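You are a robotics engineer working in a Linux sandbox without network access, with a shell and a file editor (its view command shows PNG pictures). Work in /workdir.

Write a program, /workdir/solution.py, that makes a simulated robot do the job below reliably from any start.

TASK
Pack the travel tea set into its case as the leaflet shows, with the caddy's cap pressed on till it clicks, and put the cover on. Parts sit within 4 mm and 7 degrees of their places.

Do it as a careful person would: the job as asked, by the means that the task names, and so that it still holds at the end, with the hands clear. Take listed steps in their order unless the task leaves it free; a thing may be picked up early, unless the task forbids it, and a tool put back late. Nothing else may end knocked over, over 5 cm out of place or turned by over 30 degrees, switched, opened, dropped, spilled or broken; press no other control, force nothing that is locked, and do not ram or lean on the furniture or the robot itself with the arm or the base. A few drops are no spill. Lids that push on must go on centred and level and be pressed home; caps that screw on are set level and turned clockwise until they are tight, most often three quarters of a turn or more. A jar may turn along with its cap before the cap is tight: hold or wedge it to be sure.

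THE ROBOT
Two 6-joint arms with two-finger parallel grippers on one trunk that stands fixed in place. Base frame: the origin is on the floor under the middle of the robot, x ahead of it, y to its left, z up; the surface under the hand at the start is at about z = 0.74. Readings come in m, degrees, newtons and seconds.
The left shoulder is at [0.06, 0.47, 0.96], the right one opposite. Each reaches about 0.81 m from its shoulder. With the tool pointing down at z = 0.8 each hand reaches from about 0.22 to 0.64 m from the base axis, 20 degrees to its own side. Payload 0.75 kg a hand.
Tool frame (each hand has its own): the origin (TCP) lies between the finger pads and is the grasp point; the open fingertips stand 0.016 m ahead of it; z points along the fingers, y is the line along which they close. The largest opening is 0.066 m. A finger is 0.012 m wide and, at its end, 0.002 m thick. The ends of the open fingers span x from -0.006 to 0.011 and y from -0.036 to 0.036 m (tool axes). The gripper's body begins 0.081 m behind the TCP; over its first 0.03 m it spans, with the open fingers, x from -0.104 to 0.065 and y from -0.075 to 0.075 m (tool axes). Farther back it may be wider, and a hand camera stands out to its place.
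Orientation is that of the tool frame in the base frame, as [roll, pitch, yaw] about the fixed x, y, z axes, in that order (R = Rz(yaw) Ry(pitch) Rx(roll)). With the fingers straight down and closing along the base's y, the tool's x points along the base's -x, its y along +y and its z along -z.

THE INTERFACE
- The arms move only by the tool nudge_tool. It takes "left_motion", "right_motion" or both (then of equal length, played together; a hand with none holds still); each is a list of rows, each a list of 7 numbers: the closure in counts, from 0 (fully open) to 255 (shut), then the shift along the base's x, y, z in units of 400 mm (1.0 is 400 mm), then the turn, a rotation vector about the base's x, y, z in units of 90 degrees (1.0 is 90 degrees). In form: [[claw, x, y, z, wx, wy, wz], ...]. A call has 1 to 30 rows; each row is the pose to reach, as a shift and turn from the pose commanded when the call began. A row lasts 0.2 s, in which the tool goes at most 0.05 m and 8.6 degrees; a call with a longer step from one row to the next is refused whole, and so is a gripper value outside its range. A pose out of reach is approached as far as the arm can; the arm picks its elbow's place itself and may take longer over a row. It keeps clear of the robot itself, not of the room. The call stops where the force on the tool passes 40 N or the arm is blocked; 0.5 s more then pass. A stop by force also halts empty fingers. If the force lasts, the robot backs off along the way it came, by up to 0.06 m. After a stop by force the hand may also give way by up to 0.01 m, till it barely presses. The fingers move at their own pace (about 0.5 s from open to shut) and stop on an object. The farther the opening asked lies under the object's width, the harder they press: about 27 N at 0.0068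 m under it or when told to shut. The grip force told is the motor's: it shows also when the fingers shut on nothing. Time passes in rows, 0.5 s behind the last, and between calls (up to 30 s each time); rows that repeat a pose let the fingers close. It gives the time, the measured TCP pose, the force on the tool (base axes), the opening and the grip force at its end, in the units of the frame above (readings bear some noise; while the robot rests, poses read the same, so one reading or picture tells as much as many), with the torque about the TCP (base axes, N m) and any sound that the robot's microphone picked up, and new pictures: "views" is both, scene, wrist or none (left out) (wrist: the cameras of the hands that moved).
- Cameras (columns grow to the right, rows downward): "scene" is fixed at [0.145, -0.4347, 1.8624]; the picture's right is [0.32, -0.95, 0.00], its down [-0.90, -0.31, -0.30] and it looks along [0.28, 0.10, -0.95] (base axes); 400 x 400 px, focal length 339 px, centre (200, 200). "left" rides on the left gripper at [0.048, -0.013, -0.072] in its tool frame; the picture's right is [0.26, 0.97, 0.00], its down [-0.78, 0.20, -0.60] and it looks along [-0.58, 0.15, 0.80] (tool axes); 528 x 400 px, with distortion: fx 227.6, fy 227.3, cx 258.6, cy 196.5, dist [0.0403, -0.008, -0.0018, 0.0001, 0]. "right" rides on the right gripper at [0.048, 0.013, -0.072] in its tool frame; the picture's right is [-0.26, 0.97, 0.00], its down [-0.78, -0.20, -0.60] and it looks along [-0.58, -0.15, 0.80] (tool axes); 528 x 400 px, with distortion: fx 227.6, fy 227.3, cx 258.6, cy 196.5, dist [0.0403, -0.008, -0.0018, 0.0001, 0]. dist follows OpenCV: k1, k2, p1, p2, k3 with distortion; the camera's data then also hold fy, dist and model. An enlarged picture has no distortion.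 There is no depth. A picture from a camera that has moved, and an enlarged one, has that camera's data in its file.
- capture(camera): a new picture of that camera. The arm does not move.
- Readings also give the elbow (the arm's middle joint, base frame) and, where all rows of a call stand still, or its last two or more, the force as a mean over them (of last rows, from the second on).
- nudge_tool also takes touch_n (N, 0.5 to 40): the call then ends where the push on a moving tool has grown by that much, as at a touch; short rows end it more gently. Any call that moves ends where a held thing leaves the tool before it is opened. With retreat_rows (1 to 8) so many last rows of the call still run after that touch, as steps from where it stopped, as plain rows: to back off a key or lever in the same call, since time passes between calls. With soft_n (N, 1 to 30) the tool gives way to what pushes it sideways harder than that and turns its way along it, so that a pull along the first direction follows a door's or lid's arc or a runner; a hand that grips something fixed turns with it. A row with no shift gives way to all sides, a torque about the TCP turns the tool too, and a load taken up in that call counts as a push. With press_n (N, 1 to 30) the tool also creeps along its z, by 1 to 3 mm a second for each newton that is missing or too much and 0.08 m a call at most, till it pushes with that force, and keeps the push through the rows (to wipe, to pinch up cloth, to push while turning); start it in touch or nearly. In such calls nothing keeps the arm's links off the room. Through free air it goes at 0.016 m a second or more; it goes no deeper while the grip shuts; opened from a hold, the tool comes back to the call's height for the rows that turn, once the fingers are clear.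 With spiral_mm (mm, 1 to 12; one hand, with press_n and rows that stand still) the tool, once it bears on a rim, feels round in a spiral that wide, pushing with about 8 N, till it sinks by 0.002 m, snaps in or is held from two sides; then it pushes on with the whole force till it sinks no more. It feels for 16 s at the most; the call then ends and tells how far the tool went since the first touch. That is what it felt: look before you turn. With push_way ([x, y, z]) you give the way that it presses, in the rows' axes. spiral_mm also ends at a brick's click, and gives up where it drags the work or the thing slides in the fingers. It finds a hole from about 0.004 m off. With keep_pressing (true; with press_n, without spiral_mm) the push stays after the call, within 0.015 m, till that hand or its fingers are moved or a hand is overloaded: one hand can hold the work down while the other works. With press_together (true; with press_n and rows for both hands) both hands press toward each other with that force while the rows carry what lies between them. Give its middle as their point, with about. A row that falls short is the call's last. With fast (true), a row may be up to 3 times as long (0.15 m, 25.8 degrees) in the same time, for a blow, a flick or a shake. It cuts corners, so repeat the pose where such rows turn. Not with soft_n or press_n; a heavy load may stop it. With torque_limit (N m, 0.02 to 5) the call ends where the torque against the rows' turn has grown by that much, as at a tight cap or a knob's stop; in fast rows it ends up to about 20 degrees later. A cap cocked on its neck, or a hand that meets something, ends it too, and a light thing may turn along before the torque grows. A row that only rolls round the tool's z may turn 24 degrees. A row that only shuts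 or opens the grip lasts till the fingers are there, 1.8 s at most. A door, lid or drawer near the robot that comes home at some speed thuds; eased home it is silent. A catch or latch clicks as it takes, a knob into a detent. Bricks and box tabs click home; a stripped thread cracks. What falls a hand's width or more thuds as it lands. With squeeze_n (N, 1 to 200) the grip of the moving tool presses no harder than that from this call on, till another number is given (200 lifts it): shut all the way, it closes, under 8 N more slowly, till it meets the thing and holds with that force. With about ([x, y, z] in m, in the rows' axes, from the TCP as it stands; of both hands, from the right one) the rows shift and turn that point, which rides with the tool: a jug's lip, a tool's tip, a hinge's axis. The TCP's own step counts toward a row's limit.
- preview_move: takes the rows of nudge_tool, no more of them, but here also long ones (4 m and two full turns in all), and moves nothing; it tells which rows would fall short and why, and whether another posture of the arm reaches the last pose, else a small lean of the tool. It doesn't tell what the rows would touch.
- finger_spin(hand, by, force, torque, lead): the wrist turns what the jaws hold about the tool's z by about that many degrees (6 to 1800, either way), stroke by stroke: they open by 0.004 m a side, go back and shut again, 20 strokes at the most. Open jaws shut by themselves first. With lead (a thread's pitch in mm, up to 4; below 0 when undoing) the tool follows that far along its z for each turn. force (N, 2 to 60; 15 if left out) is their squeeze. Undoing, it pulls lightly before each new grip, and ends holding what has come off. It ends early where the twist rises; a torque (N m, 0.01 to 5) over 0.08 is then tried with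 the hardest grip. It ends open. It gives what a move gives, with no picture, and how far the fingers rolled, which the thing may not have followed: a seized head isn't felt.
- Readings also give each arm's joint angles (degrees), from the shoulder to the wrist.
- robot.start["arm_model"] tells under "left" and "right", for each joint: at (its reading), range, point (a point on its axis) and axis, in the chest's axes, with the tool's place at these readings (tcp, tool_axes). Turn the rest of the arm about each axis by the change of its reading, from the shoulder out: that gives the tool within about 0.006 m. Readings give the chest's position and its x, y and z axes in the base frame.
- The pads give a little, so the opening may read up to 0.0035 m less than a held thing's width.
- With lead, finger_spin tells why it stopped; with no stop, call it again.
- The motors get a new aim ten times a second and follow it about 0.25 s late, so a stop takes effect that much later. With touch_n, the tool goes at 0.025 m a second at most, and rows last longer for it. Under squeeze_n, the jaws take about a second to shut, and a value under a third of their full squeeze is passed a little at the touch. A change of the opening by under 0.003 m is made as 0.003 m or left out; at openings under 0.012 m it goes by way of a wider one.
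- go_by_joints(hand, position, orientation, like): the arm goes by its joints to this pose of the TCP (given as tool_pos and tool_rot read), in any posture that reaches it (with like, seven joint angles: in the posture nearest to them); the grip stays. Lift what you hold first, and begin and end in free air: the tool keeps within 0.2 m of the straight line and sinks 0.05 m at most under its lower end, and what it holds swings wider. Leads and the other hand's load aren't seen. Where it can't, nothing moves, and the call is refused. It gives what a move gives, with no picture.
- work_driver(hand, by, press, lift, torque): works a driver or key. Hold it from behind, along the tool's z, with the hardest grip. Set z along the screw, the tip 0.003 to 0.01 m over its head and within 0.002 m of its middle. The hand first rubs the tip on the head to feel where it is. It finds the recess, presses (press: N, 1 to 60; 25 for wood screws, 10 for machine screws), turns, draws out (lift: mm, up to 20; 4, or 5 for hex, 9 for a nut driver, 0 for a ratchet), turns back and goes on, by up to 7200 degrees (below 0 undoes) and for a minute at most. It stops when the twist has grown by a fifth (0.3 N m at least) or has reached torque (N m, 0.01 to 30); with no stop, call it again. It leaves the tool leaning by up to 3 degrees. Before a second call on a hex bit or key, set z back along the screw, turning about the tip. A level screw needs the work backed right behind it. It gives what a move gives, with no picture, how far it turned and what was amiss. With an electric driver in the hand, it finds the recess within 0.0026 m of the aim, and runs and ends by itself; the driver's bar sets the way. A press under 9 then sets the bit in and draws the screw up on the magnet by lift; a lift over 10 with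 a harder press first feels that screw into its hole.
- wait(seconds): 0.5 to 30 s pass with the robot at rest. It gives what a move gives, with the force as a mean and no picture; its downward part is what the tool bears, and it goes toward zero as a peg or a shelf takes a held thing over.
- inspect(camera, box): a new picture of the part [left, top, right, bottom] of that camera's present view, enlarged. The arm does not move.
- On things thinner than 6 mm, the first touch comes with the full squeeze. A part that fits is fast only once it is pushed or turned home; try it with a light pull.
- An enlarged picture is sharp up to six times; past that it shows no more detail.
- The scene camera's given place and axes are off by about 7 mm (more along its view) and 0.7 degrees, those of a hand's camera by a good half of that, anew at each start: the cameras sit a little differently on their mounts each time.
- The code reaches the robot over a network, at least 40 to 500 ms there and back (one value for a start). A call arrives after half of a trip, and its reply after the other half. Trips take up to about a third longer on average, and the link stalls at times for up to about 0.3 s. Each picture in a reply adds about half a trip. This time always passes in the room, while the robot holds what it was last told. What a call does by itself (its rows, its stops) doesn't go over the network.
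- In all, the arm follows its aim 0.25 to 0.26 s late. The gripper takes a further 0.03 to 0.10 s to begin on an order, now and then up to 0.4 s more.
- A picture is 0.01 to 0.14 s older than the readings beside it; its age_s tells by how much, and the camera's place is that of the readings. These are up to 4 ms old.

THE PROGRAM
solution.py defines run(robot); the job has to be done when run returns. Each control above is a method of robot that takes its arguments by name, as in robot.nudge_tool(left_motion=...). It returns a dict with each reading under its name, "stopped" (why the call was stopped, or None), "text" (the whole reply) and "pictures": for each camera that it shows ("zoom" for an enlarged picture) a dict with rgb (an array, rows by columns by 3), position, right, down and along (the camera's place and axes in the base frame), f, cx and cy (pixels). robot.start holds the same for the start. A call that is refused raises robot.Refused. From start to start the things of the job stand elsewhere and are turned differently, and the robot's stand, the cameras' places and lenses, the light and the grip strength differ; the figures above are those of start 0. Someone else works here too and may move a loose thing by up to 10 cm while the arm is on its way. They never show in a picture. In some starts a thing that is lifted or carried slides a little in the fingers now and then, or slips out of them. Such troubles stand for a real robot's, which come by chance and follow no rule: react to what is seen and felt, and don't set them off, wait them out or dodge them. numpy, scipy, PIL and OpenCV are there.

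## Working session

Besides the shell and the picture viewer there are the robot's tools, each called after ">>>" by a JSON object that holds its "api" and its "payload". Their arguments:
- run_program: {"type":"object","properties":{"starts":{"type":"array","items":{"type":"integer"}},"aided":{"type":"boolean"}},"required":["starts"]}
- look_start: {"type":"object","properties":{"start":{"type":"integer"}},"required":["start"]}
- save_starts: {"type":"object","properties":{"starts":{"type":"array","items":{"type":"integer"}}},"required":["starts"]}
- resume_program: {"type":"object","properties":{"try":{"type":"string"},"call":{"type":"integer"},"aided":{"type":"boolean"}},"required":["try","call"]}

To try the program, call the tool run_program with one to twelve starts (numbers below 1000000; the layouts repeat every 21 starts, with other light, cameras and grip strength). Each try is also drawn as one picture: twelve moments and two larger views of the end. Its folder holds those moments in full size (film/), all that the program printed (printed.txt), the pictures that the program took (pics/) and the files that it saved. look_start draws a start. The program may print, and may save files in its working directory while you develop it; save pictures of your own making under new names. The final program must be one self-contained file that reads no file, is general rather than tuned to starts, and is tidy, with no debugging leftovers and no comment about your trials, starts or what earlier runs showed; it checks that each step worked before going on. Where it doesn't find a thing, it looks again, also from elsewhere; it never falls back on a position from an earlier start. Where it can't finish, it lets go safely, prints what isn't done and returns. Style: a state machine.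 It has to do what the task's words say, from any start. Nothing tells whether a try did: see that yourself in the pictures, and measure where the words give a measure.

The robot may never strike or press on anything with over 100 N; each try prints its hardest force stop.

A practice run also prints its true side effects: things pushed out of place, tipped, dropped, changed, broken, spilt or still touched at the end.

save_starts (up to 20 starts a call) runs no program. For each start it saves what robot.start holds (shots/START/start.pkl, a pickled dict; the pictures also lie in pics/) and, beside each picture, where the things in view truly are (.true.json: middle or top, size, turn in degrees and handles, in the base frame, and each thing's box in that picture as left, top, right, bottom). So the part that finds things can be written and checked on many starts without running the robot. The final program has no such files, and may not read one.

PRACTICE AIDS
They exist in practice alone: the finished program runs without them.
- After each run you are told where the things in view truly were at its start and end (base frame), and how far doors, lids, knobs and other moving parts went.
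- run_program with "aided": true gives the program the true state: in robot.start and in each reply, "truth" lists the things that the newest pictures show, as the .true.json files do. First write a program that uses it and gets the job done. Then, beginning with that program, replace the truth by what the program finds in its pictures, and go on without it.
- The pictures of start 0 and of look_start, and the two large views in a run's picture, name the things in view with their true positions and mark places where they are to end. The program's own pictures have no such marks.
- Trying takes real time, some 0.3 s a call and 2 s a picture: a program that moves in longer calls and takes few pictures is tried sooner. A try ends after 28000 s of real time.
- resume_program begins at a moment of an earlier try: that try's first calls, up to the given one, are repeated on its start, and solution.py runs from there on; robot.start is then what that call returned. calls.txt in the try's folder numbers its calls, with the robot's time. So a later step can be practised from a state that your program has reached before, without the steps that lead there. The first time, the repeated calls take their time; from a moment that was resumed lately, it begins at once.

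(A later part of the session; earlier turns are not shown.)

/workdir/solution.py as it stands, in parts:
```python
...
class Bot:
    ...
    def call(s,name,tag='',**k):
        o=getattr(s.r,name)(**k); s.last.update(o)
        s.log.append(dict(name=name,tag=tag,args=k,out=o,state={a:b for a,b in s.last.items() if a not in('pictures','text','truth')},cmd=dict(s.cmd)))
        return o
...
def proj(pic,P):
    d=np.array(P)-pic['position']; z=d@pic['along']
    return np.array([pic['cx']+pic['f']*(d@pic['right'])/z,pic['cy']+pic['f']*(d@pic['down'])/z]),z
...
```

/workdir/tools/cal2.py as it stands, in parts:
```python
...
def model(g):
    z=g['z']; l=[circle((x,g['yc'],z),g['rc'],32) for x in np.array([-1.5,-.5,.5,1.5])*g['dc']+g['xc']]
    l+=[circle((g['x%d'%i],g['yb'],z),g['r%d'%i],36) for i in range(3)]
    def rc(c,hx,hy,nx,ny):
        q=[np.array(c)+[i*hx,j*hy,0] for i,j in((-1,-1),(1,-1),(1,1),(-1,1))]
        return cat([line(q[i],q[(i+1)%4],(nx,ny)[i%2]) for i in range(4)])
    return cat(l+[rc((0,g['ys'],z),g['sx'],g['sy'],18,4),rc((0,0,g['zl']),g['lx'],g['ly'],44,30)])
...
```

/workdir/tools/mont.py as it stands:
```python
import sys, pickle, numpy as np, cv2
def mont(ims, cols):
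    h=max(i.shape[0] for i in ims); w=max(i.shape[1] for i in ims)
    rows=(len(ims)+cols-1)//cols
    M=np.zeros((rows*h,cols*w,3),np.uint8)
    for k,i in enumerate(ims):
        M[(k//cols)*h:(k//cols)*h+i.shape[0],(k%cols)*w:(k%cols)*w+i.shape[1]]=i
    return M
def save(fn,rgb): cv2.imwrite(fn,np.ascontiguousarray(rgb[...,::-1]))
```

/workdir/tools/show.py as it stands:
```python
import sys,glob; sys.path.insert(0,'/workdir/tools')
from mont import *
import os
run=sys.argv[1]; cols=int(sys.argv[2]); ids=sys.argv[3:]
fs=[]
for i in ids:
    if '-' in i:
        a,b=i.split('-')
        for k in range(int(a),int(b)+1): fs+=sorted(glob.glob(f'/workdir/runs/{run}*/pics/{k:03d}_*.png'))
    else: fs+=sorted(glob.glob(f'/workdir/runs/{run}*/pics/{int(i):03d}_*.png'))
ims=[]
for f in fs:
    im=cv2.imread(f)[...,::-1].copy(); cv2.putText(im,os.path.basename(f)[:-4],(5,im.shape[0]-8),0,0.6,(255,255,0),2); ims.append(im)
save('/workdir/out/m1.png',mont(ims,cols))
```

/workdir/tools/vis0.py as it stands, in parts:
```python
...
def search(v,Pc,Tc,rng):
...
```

View /workdir/out/m1.png

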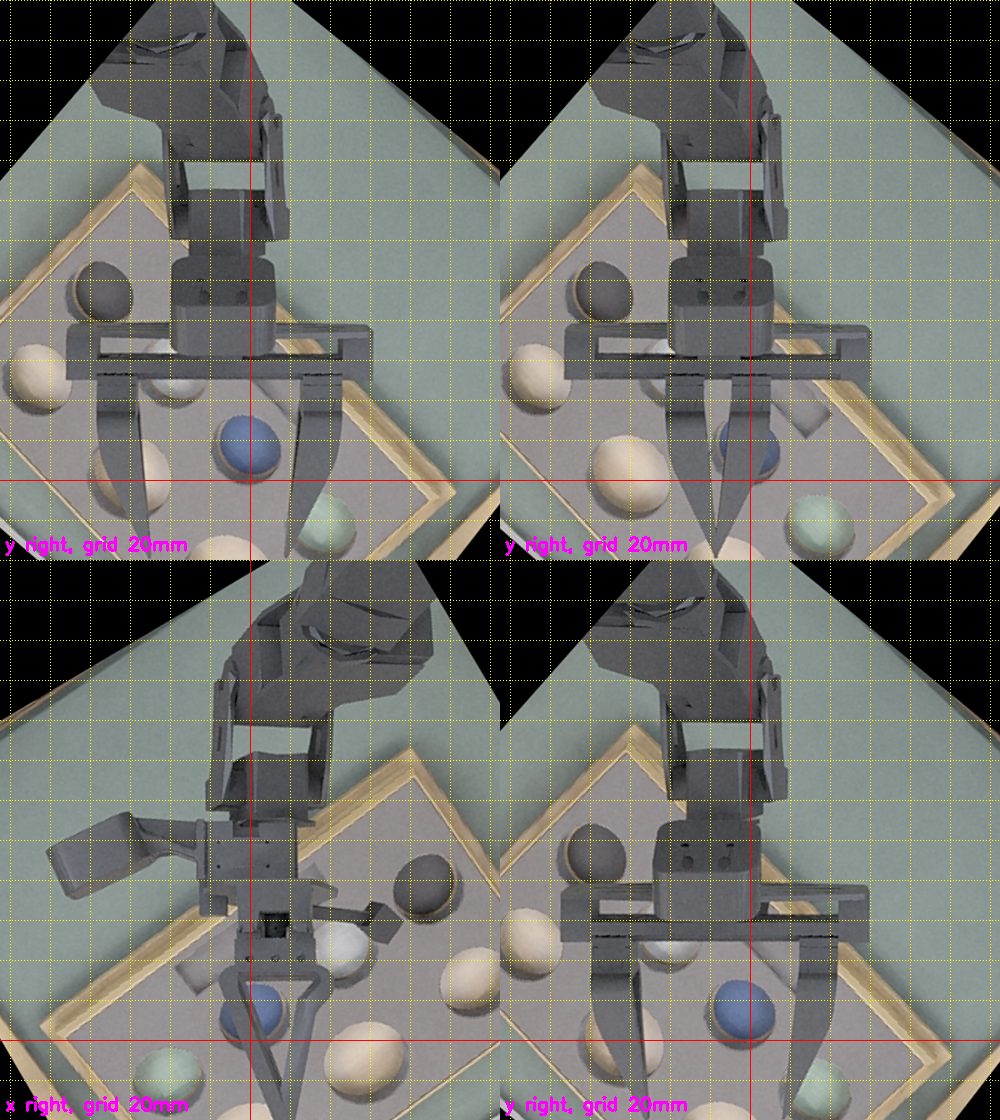

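```bash
cd /workdir
mkdir -p src; cat > src/a_core.py <<'E'
"""Pack the travel tea set into its case in the leaflet's order and put the cover on.

The hand cameras fit the edges of known shapes. The same fits calibrate both arms, so that
things can be set down to about a millimetre. A state machine (see Job) takes each part from
where it lies to its place, by way of a free spot on the table where one arm cannot do both.
"""
import itertools

import cv2
import numpy as np
from scipy.optimize import linear_sum_assignment
from scipy.spatial import ConvexHull
from scipy.spatial.transform import Rotation

MM = 1e-3
DEG = np.pi / 180
UP = np.array([0.0, 0.0, 1.0])
HANDS = ("left", "right")
inv = np.linalg.inv
norm = np.linalg.norm


# ---------------------------------------------------------------- poses

def pose(rotation=None, position=(0.0, 0.0, 0.0)):
    """A 4 x 4 pose, or a stack of them."""
    rotation = np.eye(3) if rotation is None else np.asarray(rotation)
    position = np.asarray(position, float)
    T = np.zeros(np.broadcast_shapes(rotation.shape[:-2], position.shape[:-1]) + (4, 4))
    T[..., :3, :3], T[..., :3, 3], T[..., 3, 3] = rotation, position, 1.0
    return T


def turn(axis, angle):
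    """Rotation about the x, y or z axis (0, 1, 2) by an angle or an array of angles."""
    c, s = np.cos(angle), np.sin(angle)
    i, j = (axis + 1) % 3, (axis + 2) % 3
    R = np.zeros(np.shape(angle) + (3, 3))
    R[..., axis, axis], R[..., i, i], R[..., j, j], R[..., j, i], R[..., i, j] = 1.0, c, c, s, -s
    return R


def exp6(x):
    return pose(Rotation.from_rotvec(x[3:]).as_matrix(), x[:3])


def log6(T):
    return np.r_[T[:3, 3], Rotation.from_matrix(T[:3, :3]).as_rotvec()]


def apply(T, points):
    return points @ np.swapaxes(T[..., :3, :3], -1, -2) + (T[..., None, :3, 3] if T.ndim > 2 else T[:3, 3])


def shifted(T, by):
    T = T.copy()
    T[..., :3, 3] += by
    return T


def unit(v):
    return v / (norm(v, axis=-1, keepdims=True) + 1e-12)


def heading(T):
    return np.arctan2(T[1, 0], T[0, 0])


def lean(T):
    """Angle between a pose's z axis and the vertical."""
    return np.arccos(np.clip(T[..., 2, 2], -1.0, 1.0))


def levelled(T):
    """The pose after the smallest turn that sets its z axis upright."""
    axis = np.cross(T[:3, 2], UP)
    axis = unit(axis) if norm(axis) > 1e-9 else T[:3, 0]
    return pose(Rotation.from_rotvec(axis * lean(T)).as_matrix() @ T[:3, :3], T[:3, 3])


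def pointing(azimuth, tilt=0.0, roll=0.0):
    """Tool rotation with the fingers leaning from straight down toward an azimuth."""
    return turn(2, azimuth) @ turn(1, np.pi - tilt) @ turn(2, roll)


def between(A, B, count):
    """Poses on the straight way from A to B, A left out."""
    share = np.arange(1, count + 1)[:, None] / count
    rotvec = Rotation.from_matrix(B[:3, :3] @ A[:3, :3].T).as_rotvec()
    return pose(Rotation.from_rotvec(share * rotvec).as_matrix() @ A[:3, :3],
                A[:3, 3] + share * (B[:3, 3] - A[:3, 3]))


def spread(shift, tilt, spin=None, rise=None):
    """Standard deviations of a pose in its own axes, from millimetres and degrees."""
    return np.array([shift * MM, shift * MM, (shift if rise is None else rise) * MM,
                     tilt * DEG, tilt * DEG, (tilt if spin is None else spin) * DEG])


# ---------------------------------------------------------------- arm kinematics

UPPER_ARM, FOREARM, HAND_LENGTH, ELBOW_SET = 0.30594, 0.3, 0.1997, np.arctan2(0.06, 0.3)
REACH = 0.599
JOINT_LOW = np.array([-110, -70, 20, -110, 14, -168]) * DEG
JOINT_HIGH = np.array([110, 67, 160, 110, 120, 168]) * DEG


def chain(shoulder, q):
    """Tool pose, joint axes and points on them for waist, shoulder, elbow and three wrist angles."""
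    q = np.moveaxis(np.asarray(q), -1, 0)
    waist = turn(2, q[0])
    elbow = shoulder + UPPER_ARM * (waist @ turn(1, q[1] + ELBOW_SET))[..., 2]
    forearm = waist @ turn(1, q[1] + q[2])
    wrist = elbow + FOREARM * forearm[..., 2]
    rolled = forearm @ turn(2, q[3])
    R = rolled @ turn(1, q[4]) @ turn(2, q[5])
    axes = [waist[..., 2], waist[..., 1], waist[..., 1], forearm[..., 2], rolled[..., 1], R[..., 2]]
    points = [shoulder + 0 * elbow, shoulder + 0 * elbow, elbow, wrist, wrist, wrist]
    return pose(R, wrist + HAND_LENGTH * R[..., 2]), np.stack(axes, -2), np.stack(points, -2)


def joints(shoulder, T):
    """Elbow-up joint angles for tool poses, and whether each pose is within reach and range."""
    R = T[..., :3, :3]
    d = T[..., :3, 3] - HAND_LENGTH * R[..., 2] - shoulder
    far = norm(d, axis=-1)
    waist = np.arctan2(d[..., 1], d[..., 0])
    bend = np.arccos(np.clip((far ** 2 - UPPER_ARM ** 2 - FOREARM ** 2) / (2 * UPPER_ARM * FOREARM), -1, 1))
    upper = (np.arctan2(norm(d[..., :2], axis=-1), d[..., 2])
             - np.arctan2(FOREARM * np.sin(bend), UPPER_ARM + FOREARM * np.cos(bend)))
    M = np.swapaxes(turn(2, waist) @ turn(1, upper + bend), -1, -2) @ R
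    q = np.stack([waist, upper - ELBOW_SET, bend + ELBOW_SET, np.arctan2(M[..., 1, 2], M[..., 0, 2]),
                  np.arccos(np.clip(M[..., 2, 2], -1, 1)), np.arctan2(M[..., 2, 1], -M[..., 2, 0])], -1)
    return q, (far < REACH) & np.all((q > JOINT_LOW) & (q < JOINT_HIGH), axis=-1)


E
cat > src/b_shapes.py <<'E'
# ---------------------------------------------------------------- shapes (given in millimetres)

class Convex:
    """A convex solid: the hull of 3-D corners, or an (r, z) profile turned about the z axis."""

    def __init__(self, corners):
        corners = np.array(corners, float) * MM
        self.round = corners.shape[1] == 2
        if self.round:
            a = np.arange(64) * np.pi / 32
            r, z = corners[:, :1], corners[:, 1:]
            self.points = np.stack([r * np.cos(a), r * np.sin(a), z + 0 * a], -1).reshape(-1, 3)
            corners = np.r_[corners, corners * [-1, 1]]
        else:
            self.points = corners
        planes = np.unique(ConvexHull(corners).equations.round(7), axis=0)
        self.planes = planes[planes[:, 0] >= 0] if self.round else planes

    def gap(self, P):
        """Distance of points from the surface, negative inside."""
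        if self.round:
            P = np.stack([np.hypot(P[..., 0], P[..., 1]), P[..., 2]], -1)
        return (P @ self.planes[:, :-1].T + self.planes[:, -1]).max(-1)

    def outline(self, eye, count):
        """Points and tangents of the silhouette as seen from an eye."""
        rays = self.points - eye
        along = unit(rays.mean(0))
        across = unit(np.cross(along, [0.31, 0.57, 0.76]))
        flat = rays @ np.stack([across, np.cross(along, across)], 1) / np.maximum(rays @ along, MM)[:, None]
        ring = cv2.convexHull((flat * 1000).astype(np.float32), returnPoints=False)[:, 0]
        ring = np.r_[ring, ring[0]]
        length = np.r_[0, np.cumsum(norm(np.diff(flat[ring], axis=0), axis=1))]
        at = (np.arange(count) + 0.5) / count * length[-1]
        i = np.searchsorted(length, at) - 1
        a, b = self.points[ring[i]], self.points[ring[i + 1]]
        return a + ((at - length[i]) / (length[i + 1] - length[i]))[:, None] * (b - a), unit(b - a)


def box(x, y, z):
    return Convex(list(itertools.product(x, y, z)))


def circle(r, z, count=40, centre=(0, 0), ridge=0.0):
    """Edge samples: point, tangent, and the half width of a bright band (0 for a plain edge)."""
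    a = (np.arange(count) + 0.5) * 2 * np.pi / count
    c, s, o = np.cos(a), np.sin(a), np.zeros(count)
    return np.stack([(centre[0] + r * c) * MM, (centre[1] + r * s) * MM, o + z * MM, -s, c, o, o + ridge * MM], 1)


def line(a, b, step=6.0, ridge=0.0):
    a, b = np.array(a, float), np.array(b, float)
    count = max(2, int(norm(b - a) / step))
    share = (np.arange(count)[:, None] + 0.5) / count
    return np.c_[(a + share * (b - a)) * MM, np.tile(np.r_[unit(b - a), ridge * MM], (count, 1))]


def rectangle(x, y, z, step=6.0, centre=(0, 0)):
    corners = [(centre[0] + i * x, centre[1] + j * y, z) for i, j in ((-1, -1), (1, -1), (1, 1), (-1, 1))]
    return np.concatenate([line(corners[k - 1], corners[k], step) for k in range(4)])


class Shape:
    """Convex pieces, the edges drawn on them, and the pieces whose silhouettes are edges too."""

    def __init__(self, pieces, edges=(), outlines=()):
        self.pieces, self.outlines = pieces, outlines
        self.edges = np.concatenate(edges) if edges else np.zeros((0, 7))
        self.points = np.concatenate([piece.points for piece in pieces])
        self.round = pieces[0].round
        low, high = self.points.min(0), self.points.max(0)
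        self.middle, self.height = (low + high) / 2, high[2]
        self.size = norm(self.points - self.middle, axis=1).max()
        self.radius = norm(self.points[:, :2], axis=1).max()

    def gap(self, P):
        return np.min([piece.gap(P) for piece in self.pieces], axis=0)

    def samples(self, eye):
        parts = [self.edges]
        for index, count, low, high in self.outlines:
            P, T = self.pieces[index].outline(eye, count)
            parts.append(np.c_[P, T, np.zeros(count)][(P[:, 2] > low * MM) & (P[:, 2] < high * MM)])
        return np.concatenate(parts)


def vessel(profile, rim):
    top = profile[-1][1]
    return Shape([Convex(profile)], [circle(rim, top, 56, ridge=1.6)], [(0, 64, 3.0, top - 4.0)])


CUP = vessel([(14, 0), (18, 4.5), (20.6, 9), (22, 15), (23.4, 32.8)], 22.0)
POT = vessel([(21, 0), (27, 6), (29.3, 11), (30, 17), (29.6, 30), (28.4, 44.8)], 27.0)
PITCHER = vessel([(19, 0), (24, 6), (26.3, 11), (27, 17), (26.3, 35), (24.5, 58.8)], 23.0)
CADDY = Shape([Convex([(22.5, 0), (22.5, 52)]), Convex([(20, 52), (20, 61.5), (18.5, 63)])],
              [circle(18.5, 63), circle(22.5, 44), circle(22.5, 7)], [(0, 56, 8, 51), (1, 40, 54, 61)])
CAP = Shape([Convex([(23, 0), (23, 14.5), (21.5, 16)])], [circle(21.5, 16, 56)], [(0, 56, -1, 14)])
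INFUSER = Shape([Convex([(27, 28), (27, 37)]), Convex([(23.5, 0), (23.5, 28)])],
                [circle(25, 37, 56, ridge=2.0)], [(0, 56, 27, 36), (1, 48, -1, 27)])
LID = Shape([Convex([(26.5, 6), (27.5, 7.5), (27, 9), (18, 12), (7, 14)]),
             Convex([(6.5, 13), (7.5, 24), (6, 27)]), Convex([(21, 0), (21, 6)])],
            [], [(0, 72, 0, 30), (1, 24, 15, 30)])
SCOOP = Shape([Convex([(x, s * y, z) for x in (-53, 53) for s in (-1, 1)
                       for y, z in ((3, 0), (7, 2.2), (10, 6), (11, 10), (11, 15))])],
              [line((-52, y, 15), (52, y, 15), 4, ridge=1.2) for y in (-9.8, 9.8)], [(0, 90, -1, 30)])

FOAM, FLOOR = 26.0, 7.0
POCKETS = {"green cup": (-102, -24.1, 22.7), "blue cup": (-34, -24.1, 22.7), "white cup": (34, -24.1, 22.7),
           "black cup": (102, -24.1, 22.7), "pot": (-88, 46.9, 30.9), "pitcher": (5, 46.9, 27.95),
           "caddy": (92, 46.9, 23.4)}
SLOT = (0, -71.8)
CASE = Shape([box((-138.5, 138.5), (-93.5, 93.5), (0, FOAM)), box((-146, 146), (-101, 101), (0, FLOOR))],
             [circle(r, FOAM, 32, (x, y)) for x, y, r in POCKETS.values()]
             + [rectangle(54.06, 12.1, FOAM, centre=SLOT), rectangle(134.75, 89.25, FOAM)])
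BOARD = Shape([box((-140, 140), (-160, 160), (0, 8))], [], [(0, 200, -1, 30)])


def finger(width, side):
    """One finger of a gripper that is open by a width (m), in the tool frame."""
    levels = ((16, 6, 0, 2.5), (-22, 18, 2, 17), (-47, 27, 4, 25), (-75, 22, 6, 27))
    return Convex([(s * x, side * (width / MM / 2 + y), z) for z, x, inner, outer in levels
                   for s in (-1, 1) for y in (inner, outer)])


class Body:
    """A thing in the room: its shape, its pose, and what is known of the pose beforehand."""

    def __init__(self, name, shape, T):
        self.name, self.shape, self.T = name, shape, T
        self.rest = None

    @property
    def middle(self):
        return apply(self.T, self.shape.middle)

    def gap(self, P):
        return self.shape.gap(apply(inv(self.T), P))


E
cat > src/c_view.py <<'E'
# ---------------------------------------------------------------- pictures and edge fitting

def camera_pose(picture):
    u, _, v = np.linalg.svd(np.stack([picture["right"], picture["down"], picture["along"]], 1))
    return pose(u @ v, picture["position"])


class Fit:
    """A shape's pose in a camera's frame, with its weight and the share of edges that agree."""

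    def __init__(self, T, information, support, count):
        self.T, self.information, self.support, self.count = T, information, support, count


class View:
    """One picture: its lens, its logarithmic colours, and the pixels that the fingers hide."""

    def __init__(self, picture):
        self.rgb = picture["rgb"]
        self.focal = np.array([picture["f"], picture.get("fy", picture["f"])])
        self.centre = np.array([picture["cx"], picture["cy"]]) - 0.5
        self.distortion = picture.get("dist")
        self.T = camera_pose(picture)
        self.log = np.log(cv2.GaussianBlur(self.rgb.astype(np.float32), (0, 0), 0.7) + 12)
        self.open = np.zeros(self.rgb.shape[:2], np.uint8)
        self.open[2:-2, 2:-2] = 255

    def pixels(self, P):
        """Pixel places of points given in the camera's frame."""
        depth = np.maximum(P[..., 2], MM)
        x, y = P[..., 0] / depth, P[..., 1] / depth
        if self.distortion is not None:
            k1, k2, p1, p2, k3 = self.distortion
            r = np.minimum(x * x + y * y, 3.0)
            gain = 1 + r * (k1 + r * (k2 + r * k3))
            x, y = x * gain + 2 * p1 * x * y + p2 * (r + 2 * x * x), y * gain + p1 * (r + 2 * y * y) + 2 * p2 * x * y
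        return np.clip(np.stack([x, y], -1) * self.focal + self.centre, -5000, 5000)

    def project(self, P):
        return self.pixels(apply(inv(self.T), P))

    @staticmethod
    def read(image, uv):
        if uv.ndim == 2:
            return View.read(image, uv[None])[0]
        uv = uv.astype(np.float32)
        return cv2.remap(image, uv[..., 0], uv[..., 1], cv2.INTER_LINEAR)

    def paint(self, mask, shape, T, value=0):
        """Fill the outline of a shape (pose in the camera's frame) in a mask."""
        for piece in shape.pieces:
            hull = cv2.convexHull(self.pixels(apply(T, piece.points)).astype(np.float32))
            cv2.fillConvexPoly(mask, np.round(hull).astype(np.int32), value)

    def hidden(self, P, blockers):
        """Which points (camera's frame) lie behind any of the (shape, pose, margin) blockers."""
        result = np.zeros(len(P), bool)
        far = norm(P, axis=1)
        rays = P / far[:, None]
        for shape, T, margin in blockers:
            middle = apply(T, shape.middle)
            nearest = rays @ middle
            half = np.sqrt(np.maximum((shape.size + MM * 3) ** 2 - (middle @ middle - nearest ** 2), 0))
            end = np.minimum(nearest + half, far - MM)
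            some = np.flatnonzero((half > 0) & (end > nearest - half) & ~result)
            if len(some):
                share = np.linspace(0, 1, 16) ** 1.7
                at = end[some, None] - share * (end - nearest + half)[some, None]
                result[some] = shape.gap(apply(inv(T), rays[some, None] * at[..., None])).min(1) < margin
        return result

    def edges(self, shape, T, blockers):
        """A shape's visible edge samples: pixel, normal, band half width, and slope by pose."""
        rows = shape.samples(inv(T)[:3, 3])
        P = apply(T, rows[:, :3])
        uv = self.pixels(P)
        keep = (P[:, 2] > 0.02) & (self.read(self.open, uv) > 250)
        keep[keep] = ~self.hidden(P[keep], [(shape, T, -0.6 * MM)] + blockers)
        rows, P, uv = rows[keep], P[keep], uv[keep]
        tangent = unit(self.pixels(P + 1e-4 * rows[:, 3:6] @ T[:3, :3].T) - uv)
        normal = np.stack([tangent[:, 1], -tangent[:, 0]], 1)
        slope = np.stack([((self.pixels(P + 1e-5 * T[:3, k]) - uv) * normal).sum(1) / 1e-5 for k in range(3)], 1)
        return uv, normal, rows[:, 6] * norm(slope, axis=1), np.c_[slope, np.cross(rows[:, :3], slope)]

    def response(self, uv, normal, band, offsets):
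        """How much like an edge, or like a bright band, the picture is along each normal."""
        tangent = normal[:, None, ::-1] * [-1, 1]
        at = uv[:, None] + offsets[:, None] * normal[:, None]

        def colours(by):
            there = at + by[:, None, None] * normal[:, None]
            return sum(self.read(self.log, there + k * tangent) for k in (-1, 0, 1)) / 3

        reach = np.where(band > 0, band * 1.3 + 1.2, 1.0)
        before, after = colours(-reach), colours(reach)
        strength = norm(after - before, axis=2)
        if band.any():
            middle = (colours(-0.4 * band) + colours(0.4 * band)) / 2
            rise, fall = (np.sqrt(np.exp(middle)) - np.sqrt(np.exp(side)) for side in (before, after))
            rise, fall = (np.maximum(v @ np.float32([0.2, 0.3, 0.5]) / 4, 0) for v in (rise, fall))
            strength = np.where(band[:, None] > 0, np.minimum(rise, fall) + 0.3 * np.sqrt(rise * fall), strength)
        clear = (self.read(self.open, at - reach[:, None, None] * normal[:, None]) > 250) \
            & (self.read(self.open, at + reach[:, None, None] * normal[:, None]) > 250)
        return strength * clear

    def fit(self, shape, start, sigma, blockers=(), prior=None):
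        """Fit a shape's edges near a start pose (camera's frame) that is good to sigma."""
        T, blockers = start, list(blockers)
        prior = start if prior is None else prior
        stiffness = np.diag(sigma ** -2.0)
        draws = np.random.default_rng(0).normal(size=(600, 6)) * np.linspace(0, 1.3, 600)[:, None] ** 0.5 * sigma
        for stage in range(4):
            uv, normal, band, J = self.edges(shape, T, blockers)
            if len(uv) < 12:
                return Fit(T, np.zeros((6, 6)), 0.0, len(uv))
            doubt = float(np.percentile(norm(J * sigma, axis=1), 80))
            width = np.clip(doubt * (2.2, 0.7, 0.0, 0.0)[stage], 3.0, 30.0)
            offsets = np.arange(-np.ceil(width) - 1, np.ceil(width) + 1.1, 0.5)
            strength = self.response(uv, normal, band, offsets).astype(np.float32)
            merit = strength / (strength + 0.15)
            x = np.zeros(6)
            if width > 3.0:
                x = self._search(merit, offsets, J, draws * (1.0, 0.35)[stage], width, sigma)
            a, b, c = strength[:, :-2], strength[:, 1:-1], strength[:, 2:]
            peak = np.where((b >= a) & (b > c) & (b > 0.04) & (a > 0) & (c > 0), merit[:, 1:-1], 0.0)
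            place = offsets[1:-1] + 0.25 * np.clip((a - c) / np.minimum(a - 2 * b + c, -1e-6), -1, 1)
            off, every = log6(inv(prior) @ T), np.arange(len(uv))
            share = min(1.0, 60 / len(uv)) / 0.5 ** 2
            for tolerance in np.geomspace(max(1.5, width / 4), 1.2, 5):
                miss = place - (J @ x)[:, None]
                best = (peak ** 2 * np.exp(-0.5 * (miss / (1.5 * tolerance)) ** 2)).argmax(1)
                miss, found = miss[every, best], peak[every, best]
                weight = share * found / (1 + (miss / tolerance) ** 2) ** 2
                information = J.T @ (J * weight[:, None])
                x = x + np.linalg.solve(information + stiffness, J.T @ (weight * miss) - stiffness @ (off + x))
            T = T @ exp6(x)
        support = np.mean(np.minimum(found / 0.4, 1) * np.exp(-0.5 * (miss / 1.0) ** 2))
        return Fit(T, information, float(support), len(uv))

    @staticmethod
    def _search(merit, offsets, J, draws, width, sigma):
        """The small pose change that lays the most samples on edges, by random search."""
        centre, every = np.zeros(6), np.arange(len(J))
        for scale in (1.0, 0.45, 0.2):
            blurred = cv2.GaussianBlur(merit, (0, 1), sigmaX=max(1.0, 0.35 * width * scale))
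            trials = centre + draws * scale
            index = np.clip(np.round((trials @ J.T - offsets[0]) * 2).astype(int), 0, len(offsets) - 1)
            score = blurred[every, index].mean(1) - 0.001 * ((trials / sigma) ** 2).sum(1)
            centre = trials[score.argmax()]
        return centre


E
cat > build.py <<'E'
import glob,sys
def source(extra=()): return ''.join(open(f).read() for f in sorted(glob.glob('/workdir/src/*.py'))+list(extra))
if __name__=='__main__':
    s=source(sys.argv[1:]); open('/workdir/solution.py','w').write(s.rstrip()+'\n'); compile(s,'solution','exec'); print(len(s.splitlines()),'lines')
E
cat > tools/dev.py <<'E'
import sys,pickle,glob,time; sys.path[:0]=['/workdir','/workdir/tools']
import build
open('/workdir/tools/sol.py','w').write(build.source())
from sol import *
import sol
from mont import mont,save
np.set_printoptions(suppress=True,linewidth=170,precision=2)
def loadlog(run): return pickle.load(open(sorted(glob.glob(f'/workdir/runs/{run}*/log.pkl'))[0],'rb'))
def dots(v,pts,im=None,col=(255,0,255),S=2):
    if im is None: im=cv2.resize(v.rgb,None,fx=S,fy=S,interpolation=cv2.INTER_CUBIC)
    for u in pts: cv2.circle(im,tuple(int(x) for x in np.round((u+.5)*S-.5)),1,col,-1)
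    return im
E
cat > tools/prof1.py <<'E'
from dev import *
SH={'clay brewing pot':POT,'sharing pitcher':PITCHER,'sealed travel caddy':CADDY,'tasting cup':CUP,'steel infuser':INFUSER,'clay pot lid':LID,'bamboo tea scoop':SCOOP,'travel caddy cap':CAP}
ims=[]; seen=set()
for run in ['007_start14','007_start8']:
    L=loadlog(run); tr=[t for t in L[3]['out']['truth'] if 'size' in t and 'basket' not in t['name']]
    zs=[l['out']['pictures']['zoom'] for l in L[4:]]
    t=tr[0]; W=pose(turn(2,t['yaw']*DEG),[*t['centre'][:2],.74]); v=View(zs[0])
    f=v.fit(CASE,inv(v.T)@W,spread(12,1)); C=W@inv(f.T); print(f.support,log6(inv(v.T)@C))
    for t,z in zip(tr,zs):
        if t['name'] not in SH or t['tilt'] or (t['name'] in seen): continue
        seen.add(t['name'])
        v=View(z); s=SH[t['name']]; W=pose(turn(2,t['yaw']*DEG),[*t['centre'][:2],t['foot_top_z'][0]])
        f=v.fit(s,inv(C)@W,spread(2,.1,.5,.1)); print(t['name'],f.support,log6(inv(W)@C@f.T)[:3]*1e3)
        ims.append(dots(v,v.edges(s,f.T,[])[0],S=1))
save('/workdir/out/m1.png',mont(ims,4))
E
cd tools; python3 prof1.py
```

```text
0.8947620958018564 [-0.    0.01 -0.    0.01 -0.   -0.02]
sharing pitcher 0.5116904235774158 [-0.91 -1.73  0.03]
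sealed travel caddy 0.5427316563986707 [ 0.57 -0.51 -0.02]
tasting cup 0.6896690765830007 [1.84 0.82 0.02]
steel infuser 0.49987490780479304 [-0.36 -0.27  0.02]
clay pot lid 0.5868256836894419 [ 0.04 -0.69  0.04]
bamboo tea scoop 0.27671897299911374 [-0.96 -0.37 -0.01]
travel caddy cap 0.600252139648767 [-0.07 -0.41 -0.06]
0.39738808937673475 [-0.   -0.03  0.02 -0.01  0.   -0.01]
clay brewing pot 0.07480091826570662 [-2.21 -5.28 -0.02]
```

View /workdir/out/m1.png

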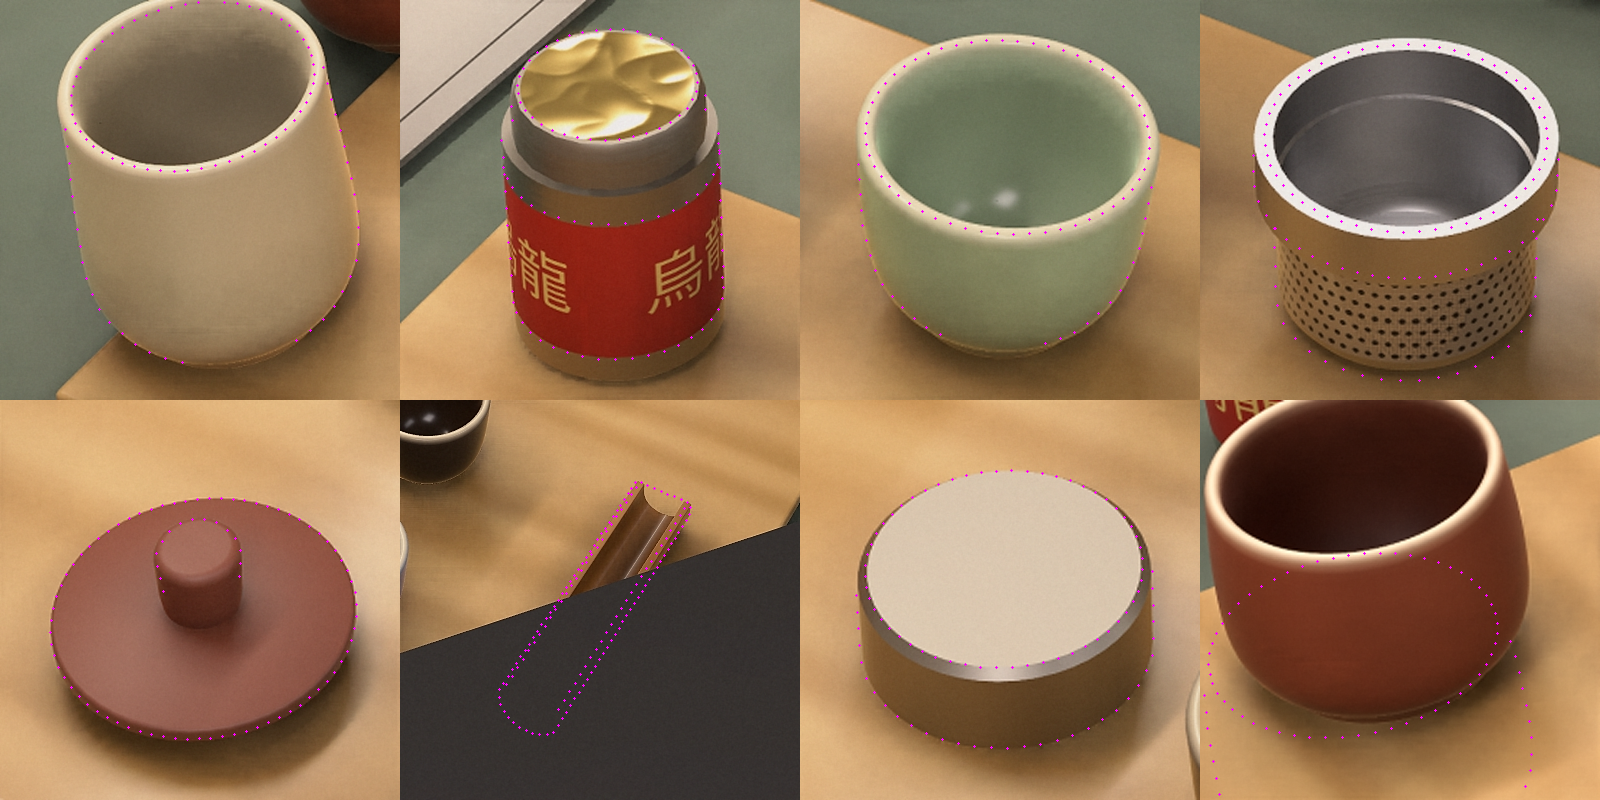

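```bash
cd /workdir; python3 tools/show.py 005 3 18 20 21; cd tools; python3 - <<'E'
from dev import *
s=set()
for run in ['008_start8','008_start6','008_start18']:
    for l in loadlog(run):
        for t in l['out'].get('truth',[]):
            if t['name'] not in s and ('leaf' in t['name'] or not any(k in t['name'] for k in('cup','cadd','clay','bamboo','steel','fitted','towel','pitcher','board'))): s.add(t['name']); print(t)
import json
for i in range(21):
    for c in('left','right','scene'):
        l=[t for t in json.load(open(f'../shots/{i}/pics/000_{c}.true.json'))['things'] if 'leaf' in t['name']]
        if l: print(i,l[0]['centre'],l[0]['yaw']); break
E
```

```text
{'name': 'red t-shirt', 'centre': [0.599, 0.507, 0.783], 'corners': [[0.5, 0.576, 0.755], [0.62, 0.395, 0.754], [0.692, 0.433, 0.756], [0.604, 0.598, 0.751]], 'top_z': 0.875, 'own_corners': [[0.518, 0.519, 0.747], [0.607, 0.534, 0.746], [0.618, 0.407, 0.746], [0.545, 0.583, 0.747]], 'lies_open': 0.16, 'neck': [0.687, 0.447, 0.747]}
{'name': 'travel tea set leaflet', 'centre': [0.734, -0.148, 0.873], 'size': [0.42, 0.193, 0.265], 'yaw': -90.0, 'tilt': 0, 'foot_top_z': [0.74, 1.005]}
```

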